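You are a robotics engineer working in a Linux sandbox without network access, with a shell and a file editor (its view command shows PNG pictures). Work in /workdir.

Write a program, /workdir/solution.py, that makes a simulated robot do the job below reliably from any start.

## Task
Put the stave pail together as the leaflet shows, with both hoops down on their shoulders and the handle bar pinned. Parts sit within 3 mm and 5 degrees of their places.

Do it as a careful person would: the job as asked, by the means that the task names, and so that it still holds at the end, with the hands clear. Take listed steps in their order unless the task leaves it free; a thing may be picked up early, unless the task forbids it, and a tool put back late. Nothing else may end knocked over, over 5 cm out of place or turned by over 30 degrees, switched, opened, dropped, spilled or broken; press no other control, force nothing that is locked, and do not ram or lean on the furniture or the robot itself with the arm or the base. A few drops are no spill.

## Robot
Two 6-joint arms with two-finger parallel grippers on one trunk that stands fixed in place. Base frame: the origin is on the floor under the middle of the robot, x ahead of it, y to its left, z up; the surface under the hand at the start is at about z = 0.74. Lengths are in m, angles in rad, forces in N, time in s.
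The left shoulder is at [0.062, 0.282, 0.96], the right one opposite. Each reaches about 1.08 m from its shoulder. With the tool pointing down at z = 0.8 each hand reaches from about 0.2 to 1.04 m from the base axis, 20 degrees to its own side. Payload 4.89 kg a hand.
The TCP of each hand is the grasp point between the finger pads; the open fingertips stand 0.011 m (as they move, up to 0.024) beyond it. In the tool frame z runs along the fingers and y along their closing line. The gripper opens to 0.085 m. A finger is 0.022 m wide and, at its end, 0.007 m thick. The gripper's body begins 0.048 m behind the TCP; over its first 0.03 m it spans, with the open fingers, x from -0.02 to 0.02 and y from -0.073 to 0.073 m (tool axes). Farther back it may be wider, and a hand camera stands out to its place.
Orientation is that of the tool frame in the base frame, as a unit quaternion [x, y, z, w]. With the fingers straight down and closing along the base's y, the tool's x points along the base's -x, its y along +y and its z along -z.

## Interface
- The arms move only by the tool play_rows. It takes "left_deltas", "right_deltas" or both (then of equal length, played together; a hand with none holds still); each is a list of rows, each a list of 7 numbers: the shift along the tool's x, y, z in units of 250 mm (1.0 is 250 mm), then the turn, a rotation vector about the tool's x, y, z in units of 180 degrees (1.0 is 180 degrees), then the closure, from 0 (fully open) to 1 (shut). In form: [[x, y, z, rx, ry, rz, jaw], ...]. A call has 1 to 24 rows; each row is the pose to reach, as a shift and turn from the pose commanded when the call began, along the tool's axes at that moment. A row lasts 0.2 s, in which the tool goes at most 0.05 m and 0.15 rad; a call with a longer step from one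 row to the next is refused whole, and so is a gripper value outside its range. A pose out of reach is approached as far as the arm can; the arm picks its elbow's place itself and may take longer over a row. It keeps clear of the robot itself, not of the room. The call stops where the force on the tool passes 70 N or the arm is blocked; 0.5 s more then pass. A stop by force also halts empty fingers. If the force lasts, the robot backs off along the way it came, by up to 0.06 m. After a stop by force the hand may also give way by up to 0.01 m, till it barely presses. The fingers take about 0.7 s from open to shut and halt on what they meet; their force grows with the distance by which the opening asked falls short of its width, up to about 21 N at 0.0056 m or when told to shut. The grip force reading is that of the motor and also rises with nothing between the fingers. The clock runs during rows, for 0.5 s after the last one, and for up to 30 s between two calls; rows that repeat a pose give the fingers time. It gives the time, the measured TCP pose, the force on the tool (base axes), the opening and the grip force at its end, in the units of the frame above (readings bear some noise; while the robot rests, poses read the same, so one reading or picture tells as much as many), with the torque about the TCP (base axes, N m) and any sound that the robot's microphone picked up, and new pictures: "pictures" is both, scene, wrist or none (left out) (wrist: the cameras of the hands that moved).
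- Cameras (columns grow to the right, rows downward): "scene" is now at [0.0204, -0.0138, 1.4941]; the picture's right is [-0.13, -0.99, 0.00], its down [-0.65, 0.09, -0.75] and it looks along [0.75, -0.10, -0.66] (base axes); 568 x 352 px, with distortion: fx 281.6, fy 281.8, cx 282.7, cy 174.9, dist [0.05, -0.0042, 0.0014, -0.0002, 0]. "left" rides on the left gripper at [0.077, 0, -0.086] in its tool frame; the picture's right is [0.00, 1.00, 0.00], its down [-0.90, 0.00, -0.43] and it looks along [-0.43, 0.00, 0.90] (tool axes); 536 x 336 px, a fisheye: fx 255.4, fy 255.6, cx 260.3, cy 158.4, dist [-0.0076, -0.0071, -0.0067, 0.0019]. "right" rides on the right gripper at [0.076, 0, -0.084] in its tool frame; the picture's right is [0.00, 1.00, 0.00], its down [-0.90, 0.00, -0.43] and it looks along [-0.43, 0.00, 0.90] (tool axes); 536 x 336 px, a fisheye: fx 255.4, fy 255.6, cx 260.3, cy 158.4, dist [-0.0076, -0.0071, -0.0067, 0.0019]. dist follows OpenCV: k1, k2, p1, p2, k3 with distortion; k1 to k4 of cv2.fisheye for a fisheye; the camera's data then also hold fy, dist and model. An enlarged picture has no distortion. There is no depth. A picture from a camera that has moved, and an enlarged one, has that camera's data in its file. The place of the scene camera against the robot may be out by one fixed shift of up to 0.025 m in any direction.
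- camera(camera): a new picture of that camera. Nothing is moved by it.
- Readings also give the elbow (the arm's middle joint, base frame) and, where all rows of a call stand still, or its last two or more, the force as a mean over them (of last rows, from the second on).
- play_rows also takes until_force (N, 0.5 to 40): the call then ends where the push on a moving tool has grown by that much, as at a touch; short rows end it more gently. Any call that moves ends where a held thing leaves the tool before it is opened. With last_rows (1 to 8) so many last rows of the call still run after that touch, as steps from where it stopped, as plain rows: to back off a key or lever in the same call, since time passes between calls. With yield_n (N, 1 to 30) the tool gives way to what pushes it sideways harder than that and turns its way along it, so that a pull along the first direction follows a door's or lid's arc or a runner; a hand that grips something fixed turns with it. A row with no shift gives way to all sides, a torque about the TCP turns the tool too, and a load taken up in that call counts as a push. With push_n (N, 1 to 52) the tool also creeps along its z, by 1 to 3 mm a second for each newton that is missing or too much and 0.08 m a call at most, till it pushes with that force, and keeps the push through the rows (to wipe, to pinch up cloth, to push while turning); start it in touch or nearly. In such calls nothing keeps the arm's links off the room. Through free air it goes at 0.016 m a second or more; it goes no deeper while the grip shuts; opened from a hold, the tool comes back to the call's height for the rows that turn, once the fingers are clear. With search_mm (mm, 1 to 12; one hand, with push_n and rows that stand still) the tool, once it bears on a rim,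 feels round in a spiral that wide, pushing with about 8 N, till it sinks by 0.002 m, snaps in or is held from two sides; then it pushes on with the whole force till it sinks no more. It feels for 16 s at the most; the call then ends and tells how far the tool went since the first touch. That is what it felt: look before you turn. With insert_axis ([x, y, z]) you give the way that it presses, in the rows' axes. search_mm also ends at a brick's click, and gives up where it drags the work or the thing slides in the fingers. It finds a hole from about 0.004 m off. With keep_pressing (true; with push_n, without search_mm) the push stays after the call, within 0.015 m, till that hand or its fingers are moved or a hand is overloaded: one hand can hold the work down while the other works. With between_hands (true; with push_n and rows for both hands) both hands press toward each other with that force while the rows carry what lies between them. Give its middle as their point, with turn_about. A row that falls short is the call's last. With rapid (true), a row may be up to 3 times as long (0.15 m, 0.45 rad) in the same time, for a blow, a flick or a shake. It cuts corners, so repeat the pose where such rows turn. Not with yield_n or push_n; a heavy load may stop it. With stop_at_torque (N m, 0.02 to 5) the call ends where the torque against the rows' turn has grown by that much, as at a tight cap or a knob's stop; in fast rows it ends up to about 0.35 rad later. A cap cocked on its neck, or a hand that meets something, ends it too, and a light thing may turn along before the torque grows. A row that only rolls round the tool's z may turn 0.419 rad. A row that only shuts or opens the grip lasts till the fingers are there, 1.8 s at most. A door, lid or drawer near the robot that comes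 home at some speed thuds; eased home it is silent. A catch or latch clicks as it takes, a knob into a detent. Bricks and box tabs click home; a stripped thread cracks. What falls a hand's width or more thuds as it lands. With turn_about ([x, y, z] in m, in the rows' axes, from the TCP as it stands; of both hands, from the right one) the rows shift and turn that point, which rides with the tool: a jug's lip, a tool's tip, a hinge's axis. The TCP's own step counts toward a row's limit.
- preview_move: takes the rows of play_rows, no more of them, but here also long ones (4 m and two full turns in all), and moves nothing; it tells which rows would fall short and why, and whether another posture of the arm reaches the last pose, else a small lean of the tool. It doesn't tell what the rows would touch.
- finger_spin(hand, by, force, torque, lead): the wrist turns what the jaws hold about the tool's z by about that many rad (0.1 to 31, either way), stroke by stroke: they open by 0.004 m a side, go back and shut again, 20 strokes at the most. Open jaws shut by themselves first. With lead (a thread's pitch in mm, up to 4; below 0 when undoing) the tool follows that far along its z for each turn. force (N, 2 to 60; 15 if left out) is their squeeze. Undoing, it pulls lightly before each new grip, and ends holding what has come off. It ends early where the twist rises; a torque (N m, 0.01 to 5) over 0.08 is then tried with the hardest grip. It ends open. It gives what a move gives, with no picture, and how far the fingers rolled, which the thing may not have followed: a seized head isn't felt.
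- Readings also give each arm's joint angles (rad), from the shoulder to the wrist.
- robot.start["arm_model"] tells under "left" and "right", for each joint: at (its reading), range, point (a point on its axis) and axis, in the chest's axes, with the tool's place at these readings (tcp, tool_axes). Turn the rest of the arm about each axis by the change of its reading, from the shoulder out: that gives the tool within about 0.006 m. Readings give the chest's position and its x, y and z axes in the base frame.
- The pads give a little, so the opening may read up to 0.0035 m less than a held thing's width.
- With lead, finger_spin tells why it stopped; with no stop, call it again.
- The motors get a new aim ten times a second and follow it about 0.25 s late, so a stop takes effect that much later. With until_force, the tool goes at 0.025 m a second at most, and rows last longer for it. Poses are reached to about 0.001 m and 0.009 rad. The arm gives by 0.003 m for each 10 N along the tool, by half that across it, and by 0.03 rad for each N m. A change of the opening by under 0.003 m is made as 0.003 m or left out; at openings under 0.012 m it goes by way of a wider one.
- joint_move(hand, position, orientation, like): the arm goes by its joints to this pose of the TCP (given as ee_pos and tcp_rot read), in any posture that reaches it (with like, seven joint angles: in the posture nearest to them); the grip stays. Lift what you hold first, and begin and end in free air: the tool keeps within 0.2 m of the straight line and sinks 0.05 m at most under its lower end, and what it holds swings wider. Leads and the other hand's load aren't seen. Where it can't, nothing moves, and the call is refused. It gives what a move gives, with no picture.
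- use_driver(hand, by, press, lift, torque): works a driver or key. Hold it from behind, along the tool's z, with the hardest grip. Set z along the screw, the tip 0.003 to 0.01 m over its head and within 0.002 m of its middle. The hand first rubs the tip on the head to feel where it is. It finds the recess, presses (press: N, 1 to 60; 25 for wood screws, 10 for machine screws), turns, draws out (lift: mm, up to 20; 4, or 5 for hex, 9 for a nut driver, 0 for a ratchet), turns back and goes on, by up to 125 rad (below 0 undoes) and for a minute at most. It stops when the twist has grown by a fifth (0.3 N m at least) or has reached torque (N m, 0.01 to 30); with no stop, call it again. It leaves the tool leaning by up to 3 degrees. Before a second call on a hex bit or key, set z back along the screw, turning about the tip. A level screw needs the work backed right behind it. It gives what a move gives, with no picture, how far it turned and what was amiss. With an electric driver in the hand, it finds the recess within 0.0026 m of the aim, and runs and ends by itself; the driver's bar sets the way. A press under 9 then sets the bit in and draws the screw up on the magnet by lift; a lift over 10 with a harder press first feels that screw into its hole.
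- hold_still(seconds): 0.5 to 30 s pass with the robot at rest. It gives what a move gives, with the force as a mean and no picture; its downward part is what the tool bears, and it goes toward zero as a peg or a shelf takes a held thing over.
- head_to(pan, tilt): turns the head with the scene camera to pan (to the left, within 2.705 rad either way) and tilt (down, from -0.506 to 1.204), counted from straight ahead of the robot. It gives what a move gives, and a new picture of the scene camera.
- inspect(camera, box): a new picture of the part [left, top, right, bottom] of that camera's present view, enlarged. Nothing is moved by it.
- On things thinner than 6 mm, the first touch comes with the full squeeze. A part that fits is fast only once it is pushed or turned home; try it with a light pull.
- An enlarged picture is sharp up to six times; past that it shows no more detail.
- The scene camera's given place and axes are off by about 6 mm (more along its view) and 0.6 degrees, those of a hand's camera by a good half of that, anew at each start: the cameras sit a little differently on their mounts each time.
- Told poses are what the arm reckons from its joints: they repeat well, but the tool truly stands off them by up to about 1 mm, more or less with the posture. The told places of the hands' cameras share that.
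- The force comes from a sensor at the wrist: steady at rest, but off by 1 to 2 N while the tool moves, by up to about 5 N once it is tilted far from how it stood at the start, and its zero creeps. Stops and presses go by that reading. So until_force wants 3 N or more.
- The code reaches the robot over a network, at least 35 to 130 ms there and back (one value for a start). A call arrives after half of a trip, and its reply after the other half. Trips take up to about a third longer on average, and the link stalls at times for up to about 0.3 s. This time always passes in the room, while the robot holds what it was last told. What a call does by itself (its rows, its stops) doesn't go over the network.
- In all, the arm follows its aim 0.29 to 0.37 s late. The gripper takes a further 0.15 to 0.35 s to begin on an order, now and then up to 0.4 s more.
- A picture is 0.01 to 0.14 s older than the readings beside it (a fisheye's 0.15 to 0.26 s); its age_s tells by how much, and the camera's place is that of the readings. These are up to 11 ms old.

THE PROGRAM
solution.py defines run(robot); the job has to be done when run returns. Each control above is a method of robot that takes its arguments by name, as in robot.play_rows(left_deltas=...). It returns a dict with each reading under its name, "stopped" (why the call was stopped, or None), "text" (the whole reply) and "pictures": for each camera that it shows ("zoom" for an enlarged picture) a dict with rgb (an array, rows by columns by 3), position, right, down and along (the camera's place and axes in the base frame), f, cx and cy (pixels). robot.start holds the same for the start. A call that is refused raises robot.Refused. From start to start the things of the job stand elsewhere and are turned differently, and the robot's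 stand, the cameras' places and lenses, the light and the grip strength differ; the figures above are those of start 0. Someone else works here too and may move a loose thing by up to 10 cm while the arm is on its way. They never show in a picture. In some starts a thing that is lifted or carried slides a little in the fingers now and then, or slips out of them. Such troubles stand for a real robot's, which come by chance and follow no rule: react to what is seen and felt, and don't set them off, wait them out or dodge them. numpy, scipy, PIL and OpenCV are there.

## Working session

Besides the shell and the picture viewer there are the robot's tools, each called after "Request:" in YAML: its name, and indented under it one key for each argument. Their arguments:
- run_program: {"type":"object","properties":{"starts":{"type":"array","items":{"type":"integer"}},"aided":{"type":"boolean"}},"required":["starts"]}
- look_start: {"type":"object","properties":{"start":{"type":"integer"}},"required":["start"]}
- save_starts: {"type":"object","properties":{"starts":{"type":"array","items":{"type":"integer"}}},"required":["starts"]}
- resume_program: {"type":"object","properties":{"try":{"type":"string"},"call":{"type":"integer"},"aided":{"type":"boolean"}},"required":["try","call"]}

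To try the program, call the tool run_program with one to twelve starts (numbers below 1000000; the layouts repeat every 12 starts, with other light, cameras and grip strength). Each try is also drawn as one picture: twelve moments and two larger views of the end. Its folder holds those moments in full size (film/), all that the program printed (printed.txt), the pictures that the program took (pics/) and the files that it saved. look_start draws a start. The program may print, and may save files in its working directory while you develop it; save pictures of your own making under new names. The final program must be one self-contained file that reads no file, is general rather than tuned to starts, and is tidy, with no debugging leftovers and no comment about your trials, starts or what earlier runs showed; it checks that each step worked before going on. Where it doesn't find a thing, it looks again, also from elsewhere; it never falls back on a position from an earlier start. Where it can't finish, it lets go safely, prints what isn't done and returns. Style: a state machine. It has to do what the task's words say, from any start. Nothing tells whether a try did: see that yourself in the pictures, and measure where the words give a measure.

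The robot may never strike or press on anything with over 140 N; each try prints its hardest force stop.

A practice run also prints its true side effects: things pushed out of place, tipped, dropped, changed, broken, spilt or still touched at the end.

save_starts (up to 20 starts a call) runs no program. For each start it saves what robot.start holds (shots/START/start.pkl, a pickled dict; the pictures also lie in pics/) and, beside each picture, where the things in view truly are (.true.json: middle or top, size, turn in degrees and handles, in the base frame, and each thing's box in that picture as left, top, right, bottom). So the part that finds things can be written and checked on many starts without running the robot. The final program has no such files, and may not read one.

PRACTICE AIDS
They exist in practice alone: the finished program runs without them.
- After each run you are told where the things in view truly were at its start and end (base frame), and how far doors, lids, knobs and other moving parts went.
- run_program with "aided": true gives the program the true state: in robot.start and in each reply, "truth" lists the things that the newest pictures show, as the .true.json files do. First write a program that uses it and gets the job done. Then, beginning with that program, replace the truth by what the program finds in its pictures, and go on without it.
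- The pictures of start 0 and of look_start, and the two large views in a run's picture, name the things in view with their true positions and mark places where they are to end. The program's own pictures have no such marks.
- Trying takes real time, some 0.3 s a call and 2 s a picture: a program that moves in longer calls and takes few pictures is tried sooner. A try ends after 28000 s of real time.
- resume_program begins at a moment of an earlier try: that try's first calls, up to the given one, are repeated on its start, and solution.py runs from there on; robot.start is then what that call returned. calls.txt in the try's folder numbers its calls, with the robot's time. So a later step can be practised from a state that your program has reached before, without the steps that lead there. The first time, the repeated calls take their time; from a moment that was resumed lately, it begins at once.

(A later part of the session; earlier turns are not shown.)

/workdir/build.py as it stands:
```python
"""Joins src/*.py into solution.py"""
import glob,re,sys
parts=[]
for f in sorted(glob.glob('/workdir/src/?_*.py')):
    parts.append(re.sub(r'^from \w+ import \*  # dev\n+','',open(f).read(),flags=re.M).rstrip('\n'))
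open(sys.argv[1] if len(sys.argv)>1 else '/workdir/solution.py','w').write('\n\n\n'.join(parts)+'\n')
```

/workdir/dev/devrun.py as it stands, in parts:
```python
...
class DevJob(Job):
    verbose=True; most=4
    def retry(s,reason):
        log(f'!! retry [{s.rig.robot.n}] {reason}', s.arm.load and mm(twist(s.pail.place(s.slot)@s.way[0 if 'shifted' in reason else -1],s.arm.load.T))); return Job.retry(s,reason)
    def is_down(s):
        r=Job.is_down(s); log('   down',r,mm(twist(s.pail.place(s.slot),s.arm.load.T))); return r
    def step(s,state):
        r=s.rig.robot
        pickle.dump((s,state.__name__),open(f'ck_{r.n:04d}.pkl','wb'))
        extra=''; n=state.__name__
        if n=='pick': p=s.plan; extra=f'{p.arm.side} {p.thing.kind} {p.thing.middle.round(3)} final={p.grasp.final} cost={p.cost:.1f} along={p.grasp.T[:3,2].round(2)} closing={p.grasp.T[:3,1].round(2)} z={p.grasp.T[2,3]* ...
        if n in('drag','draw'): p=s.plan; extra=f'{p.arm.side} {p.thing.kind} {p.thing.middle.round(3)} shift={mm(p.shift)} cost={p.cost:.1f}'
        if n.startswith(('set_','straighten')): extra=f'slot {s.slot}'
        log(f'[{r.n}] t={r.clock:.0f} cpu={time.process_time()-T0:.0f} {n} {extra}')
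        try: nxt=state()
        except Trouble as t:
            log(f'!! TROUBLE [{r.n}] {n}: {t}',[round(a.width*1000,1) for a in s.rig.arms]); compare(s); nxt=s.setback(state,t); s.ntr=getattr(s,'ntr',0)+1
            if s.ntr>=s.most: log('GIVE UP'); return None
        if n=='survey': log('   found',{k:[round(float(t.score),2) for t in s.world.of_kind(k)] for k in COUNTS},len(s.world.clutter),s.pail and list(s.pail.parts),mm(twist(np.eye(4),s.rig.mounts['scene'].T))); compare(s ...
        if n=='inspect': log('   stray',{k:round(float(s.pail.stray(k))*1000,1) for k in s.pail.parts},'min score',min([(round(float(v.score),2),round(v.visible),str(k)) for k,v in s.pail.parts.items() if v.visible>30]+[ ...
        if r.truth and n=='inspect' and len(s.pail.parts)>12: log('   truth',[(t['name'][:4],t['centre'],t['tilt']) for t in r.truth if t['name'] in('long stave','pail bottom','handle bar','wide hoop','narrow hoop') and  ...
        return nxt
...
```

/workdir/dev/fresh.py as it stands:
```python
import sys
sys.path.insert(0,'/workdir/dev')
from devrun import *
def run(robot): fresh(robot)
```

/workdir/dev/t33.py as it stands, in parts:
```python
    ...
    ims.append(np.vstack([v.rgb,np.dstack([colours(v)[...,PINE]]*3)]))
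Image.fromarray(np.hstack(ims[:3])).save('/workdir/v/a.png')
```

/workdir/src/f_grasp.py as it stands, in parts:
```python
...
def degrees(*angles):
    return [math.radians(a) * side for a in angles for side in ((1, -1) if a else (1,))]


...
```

```bash
cd /workdir; cat > dev/ends.py <<'E'
"""ends.py RUN: the last three enlarged pictures of each try, one row a try"""
import sys,glob,cv2,numpy as np
rows=[]
for d in sorted(glob.glob(f'/workdir/runs/{sys.argv[1]}_*')):
    f=sorted(glob.glob(d+'/pics/*_zoom.png'),key=lambda p:int(p.split('/')[-1].split('_')[0]))[-3:]
    ims=[cv2.imread(p) for p in f]; ims=[cv2.resize(i,(i.shape[1]*330//i.shape[0],330),interpolation=cv2.INTER_AREA) for i in ims]
    r=np.hstack(ims); cv2.putText(r,d.split('/')[-1],(3,14),0,0.5,(0,255,255),1); rows.append(r)
w=max(r.shape[1] for r in rows)
cv2.imwrite('/workdir/v/a.png',np.vstack([np.pad(r,((0,0),(0,w-r.shape[1]),(0,0))) for r in rows]))
E
python dev/ends.py 036; cat > dev/chk.py <<'E'
"""chk.py: reads 'at the end' lines (compact: bx by yaw | x y yaw ... ) is not needed; parses pasted text from stdin"""
import sys,re,math
for line in sys.stdin:
    if 'middle' not in line: continue
    P=[(n.strip(),[float(v) for v in c.split(',')],float(y)) for n,c,y in re.findall(r'([a-z ]+) middle \[([^\]]+)\], turned (-?[\d.]+)',line)]
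    (_,b,by),worst,ang=P[0],0,0
    for n,c,y in P[1:]:
        d=[c[k]-b[k] for k in range(3)]
        if 'stave' in n:
            a=math.atan2(d[1],d[0]); s=math.radians(by+30*round((math.degrees(a)-by)/30))
            worst=max(worst,math.dist(d,[0.072*math.cos(s),0.072*math.sin(s),0.06 if 'short' in n else 0.089])); ang=max(ang,abs((y-by+15)%30-15))
        else: print(n,[round(v*1000) for v in d],end='; ')
    print('staves worst',round(worst*1000,1),'mm',ang,'deg')
E
python dev/chk.py <<'E'
pail bottom middle [0.674, 0.075, 0.754], turned -87.0 degrees; short stave middle [0.609, 0.107, 0.814], turned -117.0 degrees; short stave middle [0.634, 0.135, 0.814], turned -147.0 degrees; short stave middle [0.712, 0.014, 0.814], turned 32.0 degrees; long stave middle [0.677, 0.003, 0.843], turned 2.0 degrees; short stave middle [0.613, 0.036, 0.814], turned -57.0 degrees; short stave middle [0.641, 0.011, 0.814], turned -28.0 degrees; short stave middle [0.602, 0.071, 0.814], turned -87.0 degrees; short stave middle [0.734, 0.114, 0.814], turned 123.0 degrees; short stave middle [0.746, 0.078, 0.814], turned 93.0 degrees; long stave middle [0.67, 0.147, 0.843], turned -177.0 degrees; short stave middle [0.738, 0.042, 0.814], turned 63.0 degrees; short stave middle [0.706, 0.139, 0.814], turned 153.0 degrees; wide hoop middle [0.674, 0.075, 0.808], turned 156.0 degrees; narrow hoop middle [0.674, 0.075, 0.849], turned 31.0 degrees; handle bar middle [0.674, 0.069, 0.909], turned -87.0 degrees
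E
```

```text
wide hoop [0, 0, 54]; narrow hoop [0, 0, 95]; handle bar [0, -6, 155]; staves worst 1.4 mm 1.0 deg
```

View /workdir/v/a.png

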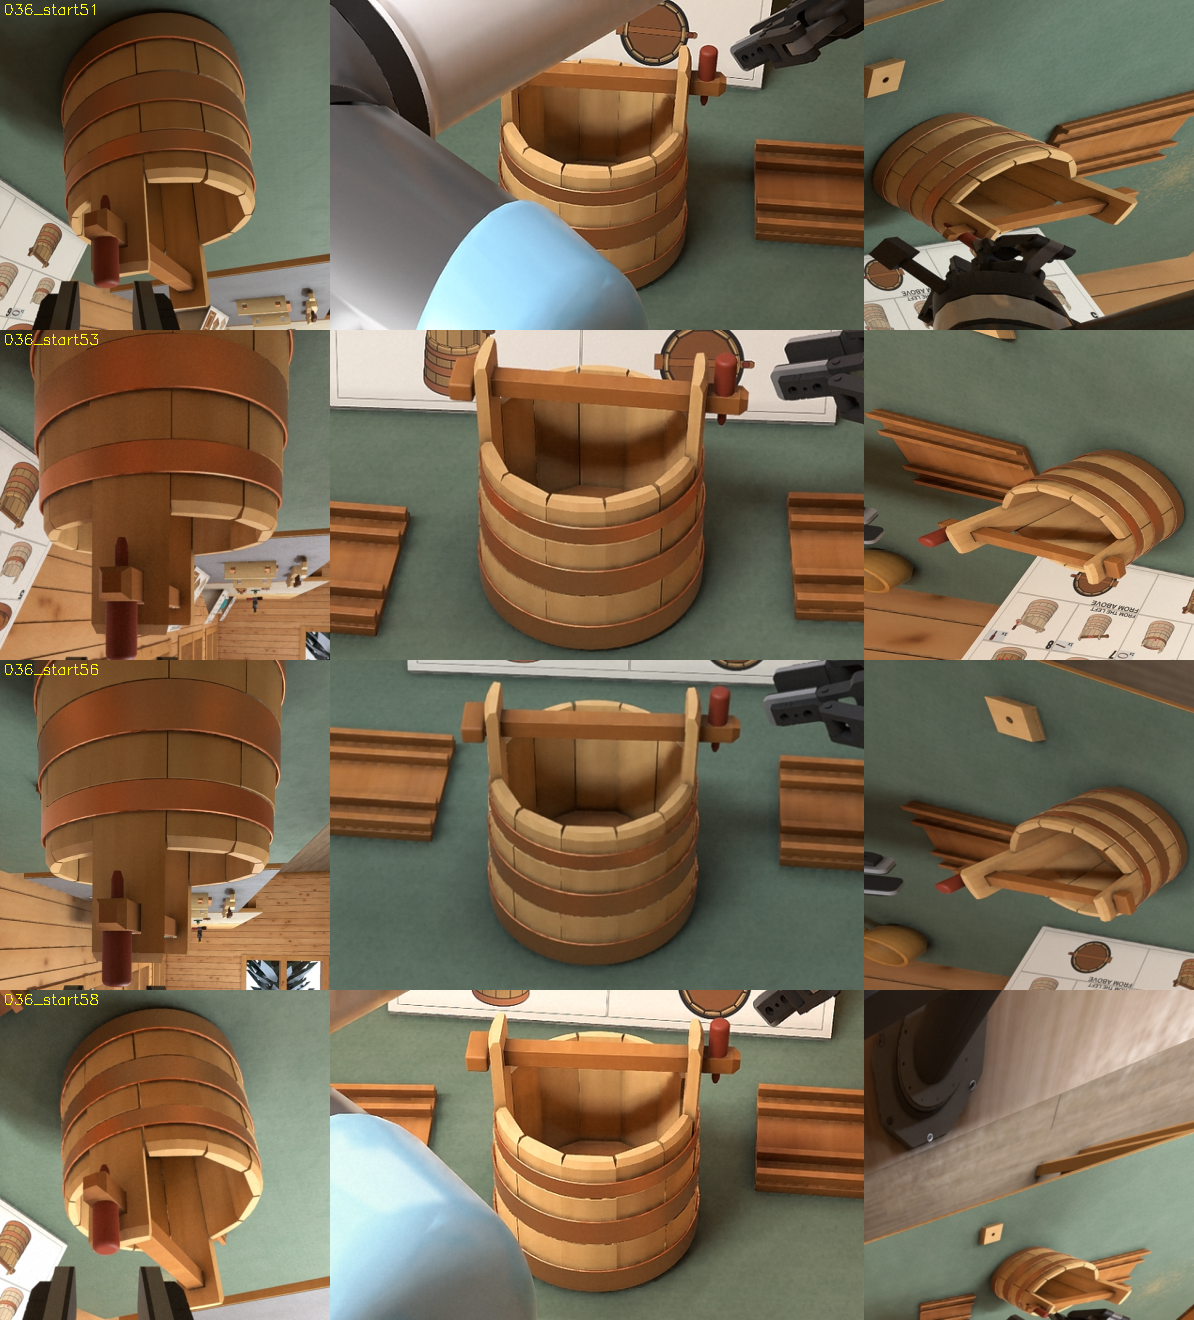

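```bash
cd /workdir; sed -i 's/verbose=True; most=4/verbose=True; most=7/' dev/devrun.py; cp dev/fresh.py solution.py
```

```text
(no output)
```

Request:
run_program:
  starts: [56,62,66,60]
  aided: true

```text
start 56: the program ran to its end; ended at 675 s after 505 calls; force stops 0; side effects: none; picture: runs/037_start56/film.png
truly, at the start (base frame, m): pail bottom middle [0.674, 0.075, 0.754], turned -87.0 degrees; short stave middle [0.78, -0.002, 0.748], turned 5.0 degrees; short stave middle [0.85, 0.005, 0.8], turned -142.0 degrees; short stave middle [0.768, -0.117, 0.809], turned 27.0 degrees; long stave middle [0.89, -0.144, 0.829], turned 15.0 degrees; short stave middle [0.927, -0.23, 0.8], turned -105.0 degrees; short stave middle [0.652, -0.084, 0.8], turned -107.0 degrees; short stave middle [0.87, 0.18, 0.8], turned -74.0 degrees; short stave middle [0.814, 0.092, 0.8], turned -11.0 degrees; short stave middle [0.887, 0.309, 0.8], turned -83.0 degrees; long stave middle [0.775, 0.509, 0.746], turned 114.0 degrees; short stave middle [0.844, 0.462, 0.8], turned 49.0 degrees; short stave middle [0.636, 0.23, 0.8], turned 150.0 degrees; wide hoop middle [0.59, 0.41, 0.752], turned -145.0 degrees; narrow hoop middle [0.586, -0.306, 0.747], turned -30.0 degrees; handle bar middle [0.538, 0.171, 0.747], turned 84.0 degrees
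truly, at the end (base frame, m): pail bottom middle [0.674, 0.075, 0.754], turned -87.0 degrees; short stave middle [0.602, 0.071, 0.814], turned -87.0 degrees; short stave middle [0.634, 0.135, 0.814], turned -146.0 degrees; short stave middle [0.715, 0.016, 0.814], turned 34.0 degrees; long stave middle [0.679, 0.004, 0.843], turned 3.0 degrees; short stave middle [0.614, 0.036, 0.814], turned -56.0 degrees; short stave middle [0.609, 0.107, 0.814], turned -117.0 degrees; short stave middle [0.642, 0.011, 0.814], turned -26.0 degrees; short stave middle [0.733, 0.116, 0.814], turned 123.0 degrees; short stave middle [0.746, 0.08, 0.814], turned 93.0 degrees; long stave middle [0.669, 0.148, 0.843], turned -176.0 degrees; short stave middle [0.739, 0.044, 0.814], turned 64.0 degrees; short stave middle [0.705, 0.14, 0.814], turned 154.0 degrees; wide hoop middle [0.674, 0.075, 0.808], turned 144.0 degrees; narrow hoop middle [0.675, 0.076, 0.849], turned 49.0 degrees; handle bar middle [0.675, 0.07, 0.909], turned -86.0 degrees
Once more: the short stave has shifted in the hand
The pail is together.

start 62: the program ran to its end; ended at 806 s after 578 calls; force stops 0; side effects: none; picture: runs/037_start62/film.png
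truly, at the start (base frame, m): pail bottom middle [0.681, 0.1, 0.754], turned 79.0 degrees; short stave middle [0.88, -0.048, 0.8], turned 72.0 degrees; short stave middle [0.668, -0.039, 0.8], turned 42.0 degrees; short stave middle [0.781, -0.312, 0.8], turned -37.0 degrees; long stave middle [0.77, -0.092, 0.838], turned -171.0 degrees; short stave middle [0.618, -0.125, 0.8], turned 30.0 degrees; short stave middle [0.591, -0.051, 0.8], turned 25.0 degrees; short stave middle [0.834, 0.007, 0.8], turned 7.0 degrees; short stave middle [0.845, 0.095, 0.8], turned -36.0 degrees; short stave middle [0.882, 0.305, 0.8], turned 38.0 degrees; long stave middle [0.891, 0.396, 0.746], turned -23.0 degrees; short stave middle [0.873, 0.458, 0.8], turned -50.0 degrees; short stave middle [0.82, 0.294, 0.809], turned -85.0 degrees; wide hoop middle [0.58, 0.383, 0.752], turned -59.0 degrees; narrow hoop middle [0.588, -0.267, 0.747], turned 167.0 degrees; handle bar middle [0.531, 0.149, 0.747], turned -89.0 degrees
truly, at the end (base frame, m): pail bottom middle [0.681, 0.1, 0.754], turned 79.0 degrees; short stave middle [0.628, 0.148, 0.814], turned -131.0 degrees; short stave middle [0.611, 0.114, 0.814], turned -101.0 degrees; short stave middle [0.659, 0.169, 0.814], turned -162.0 degrees; long stave middle [0.696, 0.17, 0.843], turned 168.0 degrees; short stave middle [0.613, 0.077, 0.814], turned -71.0 degrees; short stave middle [0.735, 0.052, 0.814], turned 48.0 degrees; short stave middle [0.752, 0.085, 0.814], turned 78.0 degrees; short stave middle [0.749, 0.122, 0.814], turned 108.0 degrees; short stave middle [0.704, 0.032, 0.814], turned 18.0 degrees; long stave middle [0.667, 0.029, 0.843], turned -12.0 degrees; short stave middle [0.634, 0.046, 0.814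], turned -41.0 degrees; short stave middle [0.73, 0.154, 0.814], turned 139.0 degrees; wide hoop middle [0.681, 0.1, 0.808], turned -25.0 degrees; narrow hoop middle [0.681, 0.1, 0.85], turned -174.0 degrees; handle bar middle [0.68, 0.094, 0.909], turned -101.0 degrees
Once more: the stave is not down in the groove
pick: the fingers did not close on the pin
The pail is together.

start 66: the program ran to its end; ended at 1987 s after 1214 calls; force stops 0; side effects: none; picture: runs/037_start66/film.png
truly, at the start (base frame, m): pail bottom middle [0.661, 0.043, 0.754], turned 12.0 degrees; short stave middle [0.708, -0.373, 0.8], turned -156.0 degrees; short stave middle [0.885, -0.063, 0.8], turned -127.0 degrees; short stave middle [0.824, -0.367, 0.8], turned 101.0 degrees; long stave middle [0.616, -0.343, 0.753], turned 175.0 degrees; short stave middle [0.761, -0.049, 0.759], turned 11.0 degrees; short stave middle [0.701, -0.091, 0.8], turned 5.0 degrees; short stave middle [0.857, 0.052, 0.8], turned -157.0 degrees; short stave middle [0.783, 0.056, 0.756], turned 174.0 degrees; short stave middle [0.877, 0.294, 0.8], turned 86.0 degrees; long stave middle [0.797, 0.141, 0.757], turned 105.0 degrees; short stave middle [0.819, 0.441, 0.8], turned 80.0 degrees; short stave middle [0.812, 0.032, 0.747], turned -11.0 degrees; wide hoop middle [0.586, 0.341, 0.752], turned 30.0 degrees; narrow hoop middle [0.571, -0.214, 0.747], turned -176.0 degrees; handle bar middle [0.51, 0.078, 0.747], turned 100.0 degrees
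truly, at the end (base frame, m): pail bottom middle [0.661, 0.043, 0.754], turned 12.0 degrees; short stave middle [0.715, 0.09, 0.814], turned 131.0 degrees; short stave middle [0.614, 0.097, 0.814], turned -139.0 degrees; short stave middle [0.729, 0.019, 0.814], turned 72.0 degrees; long stave middle [0.647, 0.114, 0.843], turned -169.0 degrees; short stave middle [0.607, -0.004, 0.814], turned -49.0 degrees; short stave middle [0.708, -0.011, 0.814], turned 41.0 degrees; short stave middle [0.684, 0.111, 0.814], turned 161.0 degrees; short stave middle [0.593, 0.066, 0.814], turned -108.0 degrees; short stave middle [0.731, 0.056, 0.814], turned 101.0 degrees; long stave middle [0.675, -0.028, 0.843], turned 10.0 degrees; short stave middle [0.637, -0.025, 0.814], turned -19.0 degrees; short stave middle [0.591, 0.029, 0.814], turned -78.0 degrees; wide hoop middle [0.662, 0.043, 0.808], turned -20.0 degrees; narrow hoop middle [0.662, 0.043, 0.85], turned -90.0 degrees; handle bar middle [0.662, 0.037, 0.909], turned -79.0 degrees
Once more: the hoop meets the long staves
Once more: the narrow hoop has shifted in the hand
The pail is together.

start 60: the program ran to its end; ended at 1326 s after 847 calls; force stops 0; side effects: none; picture: runs/037_start60/film.png
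truly, at the start (base frame, m): pail bottom middle [0.66, 0.02, 0.754], turned -90.0 degrees; short stave middle [0.796, -0.153, 0.753], turned 1.0 degrees; short stave middle [0.624, -0.158, 0.8], turned -65.0 degrees; short stave middle [0.722, -0.298, 0.809], turned -59.0 degrees; long stave middle [0.845, -0.19, 0.746], turned -171.0 degrees; short stave middle [0.884, -0.072, 0.79], turned -71.0 degrees; short stave middle [0.808, -0.384, 0.8], turned 139.0 degrees; short stave middle [0.818, 0.128, 0.8], turned -122.0 degrees; short stave middle [0.823, 0.213, 0.8], turned 32.0 degrees; short stave middle [0.471, 0.234, 0.8], turned 58.0 degrees; long stave middle [0.793, 0.071, 0.829], turned 26.0 degrees; short stave middle [0.541, -0.077, 0.8], turned -48.0 degrees; short stave middle [0.75, 0.393, 0.8], turned -50.0 degrees; wide hoop middle [0.553, 0.364, 0.752], turned 100.0 degrees; narrow hoop middle [0.545, -0.332, 0.747], turned 112.0 degrees; handle bar middle [0.535, 0.163, 0.747], turned 5.0 degrees
truly, at the end (base frame, m): pail bottom middle [0.66, 0.02, 0.754], turned -90.0 degrees; short stave middle [0.588, 0.02, 0.814], turned -90.0 degrees; short stave middle [0.722, -0.016, 0.814], turned 59.0 degrees; short stave middle [0.696, -0.042, 0.814], turned 29.0 degrees; long stave middle [0.661, 0.092, 0.843], turned 179.0 degrees; short stave middle [0.599, 0.056, 0.814], turned -120.0 degrees; short stave middle [0.723, 0.056, 0.814], turned 120.0 degrees; short stave middle [0.697, 0.082, 0.814], turned 150.0 degrees; short stave middle [0.624, -0.042, 0.814], turned -31.0 degrees; short stave middle [0.598, -0.016, 0.814], turned -61.0 degrees; long stave middle [0.661, -0.053, 0.843], turned 0.0 degrees; short stave middle [0.732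, 0.019, 0.814], turned 89.0 degrees; short stave middle [0.625, 0.082, 0.814], turned -150.0 degrees; wide hoop middle [0.661, 0.02, 0.808], turned 56.0 degrees; narrow hoop middle [0.66, 0.02, 0.85], turned 172.0 degrees; handle bar middle [0.661, 0.014, 0.909], turned -90.0 degrees
pick: the short stave is not where it should be
pick: the fingers did not close on the short stave
The pail is together.
```

```bash
cd /workdir; dev/sm 037 14 220
```

```text
== 037_start56 88 states; last: END 675.0
!! retry [278] the short stave has shifted in the hand [  2.1   1.1   0.2   0.7 -59.6  -7.3]
== 037_start60 113 states; last: END 1326.4
   OFF [('short', [0.796, -0.153, 0.753], 90, 5)]
   OFF [('short', [0.796, -0.153, 0.753], 90, 5)]
   OFF [('short', [0.796, -0.153, 0.753], 90, 5), ('short', [0.858, -0.031, 0.748], 90, 64)]
   OFF [('short', [0.796, -0.153, 0.753], 90, 5), ('short', [0.858, -0.031, 0.748], 90, 64)]
   OFF [('short', [0.796, -0.153, 0.753], 90, 5), ('short', [0.858, -0.031, 0.748], 90, 64)]
   OFF [('short', [0.796, -0.153, 0.753], 90, 5), ('short', [0.858, -0.031, 0.748], 90, 64)]
   OFF [('short', [0.796, -0.153, 0.753], 90, 5), ('short', [0.858, -0.031, 0.748], 90, 64)]
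   OFF [('short', [0.796, -0.153, 0.753], 90, 5), ('short', [0.858, -0.031, 0.748], 90, 64)]
   OFF [('short', [0.796, -0.153, 0.753], 90, 5), ('short', [0.858, -0.031, 0.748], 90, 64)]
   OFF [('short', [0.796, -0.153, 0.753], 90, 5), ('short', [0.858, -0.031, 0.748], 90, 64)]
   OFF [('short', [0.796, -0.153, 0.753], 90, 5), ('short', [0.858, -0.031, 0.748], 90, 64)]
!! TROUBLE [335] pick: the short stave is not where it should be [59.2, 19.1]
   OFF [('short', [0.796, -0.153, 0.753], 90, 5), ('short', [0.858, -0.031, 0.748], 90, 64)]
!! TROUBLE [409] pick: the fingers did not close on the short stave [85.3, 61.2]
== 037_start62 94 states; last: END 806.0
!! retry [83] the stave is not down in the groove [ 0.7  2.  14.7  8.3 -4.   0.3]
   OFF [('narrow', [0.681, 0.101, 0.849], 0, 3)]
!! TROUBLE [475] pick: the fingers did not close on the pin [39.2, 33.9]
== 037_start66 128 states; last: END 1987.3
   OFF [('short', [0.783, 0.056, 0.756], 90, 5), ('short', [0.812, 0.032, 0.747], 93, 4)]
!! retry [1102] the hoop meets the long staves [ 0.8  0.9 45.1  5.1 -0.5 -3.1]
!! retry [1107] the narrow hoop has shifted in the hand [ -0.4   0.6   0.6   7.2 -64.9   2.9]
   OFF [('narrow', [0.662, 0.043, 0.849], 0, 3)]
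```

```bash
cd /workdir; f(){ awk -v a=$2 -v b=$3 '/^\[/{n=substr($1,2)+0} n>=a&&n<=b' runs/$1/log.txt | cut -c1-250; }; f 037_start62 60 95; echo; f 037_start62 465 476; f 037_start62 530 560;  echo; f 037_start66 1080 1125
```

```text
[65] t=112 cpu=29 clear_site 
[65] t=112 cpu=29 choose 
[65] t=112 cpu=29 pick left long [ 0.771 -0.092  0.838] final=True cost=1.7 along=[ 0.  0. -1.] closing=[0. 1. 0.] z=165 open=30 park=False
   adj 70 3 views long [-0.1  0.2 -0.  -0.  -0.  -0.6] s=0.80 v=384
   closed 73 10.4 [-0.5 -0.3  0.5]
   adj 77 3 views long [ 1.4 -0.2  0.7 -2.8 -6.1 -7.1] s=0.82 v=285
[77] t=126 cpu=30 carry 
   adj 81 3 views bottom [ 0.5  0.3 -0.   0.   0.  20.1] s=0.61 v=626
   adj 81 3 views long [-0.2 -0.  -0.7  0.9 -0.2  1. ] s=0.80 v=268 | bottom [ 0.4 -0.5 -0.  -0.   0.   4.4] s=0.77 v=626
[82] t=132 cpu=30 set_stave slot 0
   stop 83 stopped in row 6 (left hand): touch; the commanded pose now lies on the row's line, as far l [ 0.  -0.9  0.2] [0.6951 0.169  0.9336]
   down False [ 0.7  2.  14.7  8.3 -4.   0.3]
!! retry [83] the stave is not down in the groove [ 0.7  2.  14.7  8.3 -4.   0.3]
[84] t=136 cpu=30 carry 
   adj 88 3 views bottom [-0.5  0.5 -0.   0.   0.  -1.8] s=0.60 v=626
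   adj 88 3 views long [-0.2 -0.  -0.1  0.5 -1.7  0.8] s=0.78 v=269 | bottom [ 0.4 -0.5 -0.  -0.   0.   0.8] s=0.77 v=624
[89] t=138 cpu=30 set_stave slot 0
   stop 90 stopped in row 9 (left hand): touch; the commanded pose now lies on the row's line, as far l [ 0.4 -0.4  0.9] [0.6957 0.1681 0.9196]
   down True [ 1.5  0.5  0.6  3.3 -4.9  4. ]
[92] t=143 cpu=30 inspect 
   adj 95 3 views bottom [ 0.3  0.2 -0.  -0.   0.  -7.7] s=0.79 v=617
   adj 95 3 views long [ 0.4  0.2 -0.1 -0.4  0.4  2.4] s=0.79 v=329 | bottom [-0. -0. -0. -0.  0.  0.] s=0.79 v=618
   stray {0: 0.7} min score (0.79, 329, '0') {}
[95] t=143 cpu=31 choose 
[95] t=143 cpu=31 pick left long [0.892 0.397 0.746] final=False cost=8.9 along=[0. 1. 0.] closing=[-1. -0. -0.] z=100 open=58 park=False
   adj 100 3 views long [-0.8 -1.1  0.   4.5 -4.5  3.8] s=0.83 v=230
   adj 106 2 views long [-1.2 -0.  -0.4  1.1 -1.1  0.1] s=0.86 v=163

[465] t=628 cpu=84 choose 
[465] t=628 cpu=85 pick right pin [ 0.555 -0.13   0.747] final=True cost=0.9 along=[-0.91 -0.   -0.42] closing=[-0. -1. -0.] z=50 open=34 park=False
   adj 471 3 views pin [ 0.1 -1.4  0.  -0.   0.   5.7] s=0.92 v=208
   closed 474 0.0 [-1.1  1.1 -0.7]
!! TROUBLE [475] pick: the fingers did not close on the pin [39.2, 33.9]
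[475] t=650 cpu=86 recover 
[476] t=653 cpu=86 survey 
   found {'bottom': [0.86], 'wide': [0.75], 'narrow': [0.75], 'short': [0.79, 0.54, 0.57, 0.68, 0.65, 0.61, 0.29, 0.28, 0.67, 0.0], 'long': [0.61, 0.72], 'bar': [0.9], 'pin': [0.78], 'rack': [0.76, 0.68], 'block': [0.71], 'leaflet': [0.2]} 1986 [0, 6
[541] t=765 cpu=114 clear_site 
[541] t=765 cpu=114 inspect 
   adj 544 3 views bottom [ 0.4 -0.6 -0.   0.  -0.  -0.5] s=0.83 v=175
   adj 544 3 views long [-0.3 -0.1  0.  -0.8  0.9  1.1] s=0.61 v=185 | long [-0.  -0.1 -0.1 -0.6  0.4  0.1] s=0.59 v=210 | short [ 0.1 -0.  -0.  -0.1 -0.2  1.1] s=0.26 v=70
   stray {0: 0.7, 6: 0.8, 7: 0.4, 8: 0.7, 9: 1.2, 10: 1.1, 11: 0.9, 1: 0.3, 2: 0.8, 3: 0.5, 4: 0.5, 5: 0.6, 'wide': 0.1, 'narrow': 0.6, 'bar': 1.7} min score (0.26, 70, '7') {'wide': 0.66, 'narrow': 0.63, 'bar': 0.82}
   truth [('pail', [0.681, 0.1, 0.754], 0), ('long', [0.696, 0.17, 0.843], 0), ('long', [0.667, 0.029, 0.843], 1), ('wide', [0.681, 0.1, 0.808], 0), ('narr', [0.681, 0.1, 0.85], 0), ('hand', [0.68, 0.094, 0.909], 0)]
[544] t=765 cpu=115 choose 
[544] t=765 cpu=116 pick right pin [ 0.606 -0.094  0.747] final=True cost=0.9 along=[-0.91 -0.   -0.42] closing=[-0. -1. -0.] z=50 open=34 park=False
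   adj 549 3 views pin [ 0.6 -1.   0.  -0.   0.   5.9] s=0.92 v=208
   closed 552 13.6 [-1.1  0.5 -0.3]
   adj 556 3 views pin [-0.5  0.  -0.2  1.3 12.1 -4.2] s=0.86 v=130
[556] t=780 cpu=117 carry 
   adj 561 3 views bottom [-0.2  0.5  0.   0.   0.   0.5] s=0.78 v=126
   adj 561 3 views pin [  0.7  -0.3  -0.3   5.8 -40.    1.1] s=0.77 v=117 | bottom [ 0.1  0.2  0.   0.  -0.  -0.9] s=0.81 v=126 | bar [ 0.2  0.2 -0.   0.  -0.   1. ] s=0.77 v=293

[1081] t=1809 cpu=350 inspect 
   adj 1084 3 views bottom [-0.3 -0.1 -0.  -0.  -0.  -6. ] s=0.55 v=213
   adj 1084 3 views long [ 0.  -0.  -0.1 -0.1 -0.8  0.7] s=0.68 v=143 | long [ 0.1 -0.  -0.  -1.1  0.6 -3.8] s=0.59 v=100 | short [-0.1  0.  -0.   2.6 -1.9  4.9] s=0.44 v=58
   stray {0: 0.5, 6: 0.5, 11: 1.7, 7: 1.7, 10: 1.7, 8: 1.4, 9: 1.4, 1: 0.8, 5: 0.6, 2: 0.8, 4: 0.6, 3: 0.8, 'wide': 1.0} min score (0.44, 58, '11') {'wide': 0.58}
   truth [('pail', [0.661, 0.043, 0.754], 0), ('long', [0.648, 0.114, 0.843], 0), ('long', [0.675, -0.029, 0.843], 0), ('wide', [0.662, 0.043, 0.808], 0)]
[1084] t=1809 cpu=351 choose 
[1084] t=1809 cpu=354 pick right narrow [ 0.571 -0.215  0.748] final=True cost=0.8 along=[ 0. -0. -1.] closing=[ 0.  1. -0.] z=30 open=22 park=False
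   adj 1089 3 views narrow [ 1.1  2.1 -0.  -0.   0.  -0. ] s=0.65 v=368
   closed 1092 3.2 [ 0.5 -1.6 -0.5]
   adj 1096 3 views narrow [-0.1 -0.  -2.7 20.3  8.3 -0.1] s=0.70 v=315
[1096] t=1827 cpu=355 carry 
   adj 1100 3 views bottom [-0.7 -0.   0.   0.  -0.  -4.4] s=0.64 v=220
   adj 1100 3 views narrow [-0.3 -0.2  0.4 -2.3  0.6  0.7] s=0.71 v=287 | bottom [ 0.3 -0.  -0.   0.  -0.   1.1] s=0.68 v=218
[1101] t=1834 cpu=355 lay_hoop 
   stop 1102 stopped in row 8 (right hand): touch; the commanded pose now lies on the row's line, as fa r [-0.3 -1.6 -1.1] [ 0.6189 -0.0192  0.9467]
!! retry [1102] the hoop meets the long staves [ 0.8  0.9 45.1  5.1 -0.5 -3.1]
[1103] t=1839 cpu=355 carry 
   adj 1107 3 views bottom [-0.2 -0.   0.   0.   0.  -0. ] s=0.63 v=217
   adj 1107 3 views narrow [-0.3  0.  -0.   0.1  0.3  0.6] s=0.70 v=288 | bottom [ 0.5 -0.2 -0.   0.   0.   2.4] s=0.67 v=217
!! retry [1107] the narrow hoop has shifted in the hand [ -0.4   0.6   0.6   7.2 -64.9   2.9]
[1107] t=1840 cpu=356 carry 
   adj 1111 3 views bottom [-0.6  0.2  0.   0.   0.  -1.3] s=0.55 v=221
   adj 1111 3 views narrow [ 0.   0.2 -0.4 -1.4  2.4 -0.3] s=0.60 v=343 | bottom [ 0.2  0.3 -0.   0.   0.   3. ] s=0.59 v=220
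[1112] t=1849 cpu=357 lay_hoop 
   adj 1116 3 views bottom [-0.4 -0.4  0.   0.   0.  -4.1] s=0.51 v=204
   adj 1116 3 views narrow [-0.  -0.2 -0.1  2.9 -4.3  0.2] s=0.55 v=303 | bottom [ 0.2 -0.2 -0.   0.   0.   5.2] s=0.56 v=202
[1119] t=1858 cpu=358 inspect 
   adj 1122 3 views bottom [ 0.1  0.7 -0.  -0.   0.   2.2] s=0.54 v=216
   adj 1122 3 views long [ 0.6 -0.1  0.  -0.5 -3.3  0.4] s=0.65 v=167 | long [ 0.   0.2 -0.1  2.6  0.4 -5.5] s=0.77 v=178 | short [-0.1 -0.1  0.  -3.5  0.6  8.7] s=0.50 v=67
   stray {0: 0.8, 6: 0.6, 11: 0.3, 7: 2.3, 10: 1.5, 8: 1.6, 9: 0.9, 1: 0.6, 5: 0.9, 2: 1.1, 4: 0.2, 3: 0.6, 'wide': 1.6, 'narrow': 2.1} min score (0.5, 67, '11') {'wide': 0.68, 'narrow': 0.61}
   OFF [('narrow', [0.662, 0.043, 0.849], 0, 3)]
   truth [('pail', [0.661, 0.043, 0.754], 0), ('long', [0.648, 0.113, 0.843], 0), ('long', [0.675, -0.028, 0.843], 0), ('wide', [0.662, 0.043, 0.808], 0), ('narr', [0.662, 0.043, 0.849], 0)]
[1122] t=1858 cpu=359 straighten slot 7
   adj 1127 3 views bottom [-0.4 -0.2 -0.  -0.   0.   0.3] s=0.75 v=136
   adj 1127 3 views long [ 0.1 -0.2  0.1 -1.1  0.2  0.2] s=0.66 v=161 | long [ 0.1 -0.  -0.1 -0.8 -1.6 -0.2] s=0.72 v=151 | short [-0.1 -0.1  0.1  1.   1.7 11.8] s=0.58 v=66
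   closed 1130 10.5 [-0.3 -1.6 -1. ]
```

```bash
cd /workdir && ls && wc -l src/* && cat build.py && cat dev/chk.py dev/ends.py
```

```text
build.py
dev
pics
runs
shots
solution.py
src
src_bak1
src_bak2
src_bak3
src_bak4
start0
v
      0 src/__pycache__
    170 src/a_geom.py
     97 src/b_camera.py
    323 src/c_shapes.py
    270 src/d_fit.py
    341 src/e_motion.py
    503 src/f_grasp.py
    395 src/g_find.py
    728 src/h_job.py
   2827 totalwc: src/__pycache__: Is a directory
```

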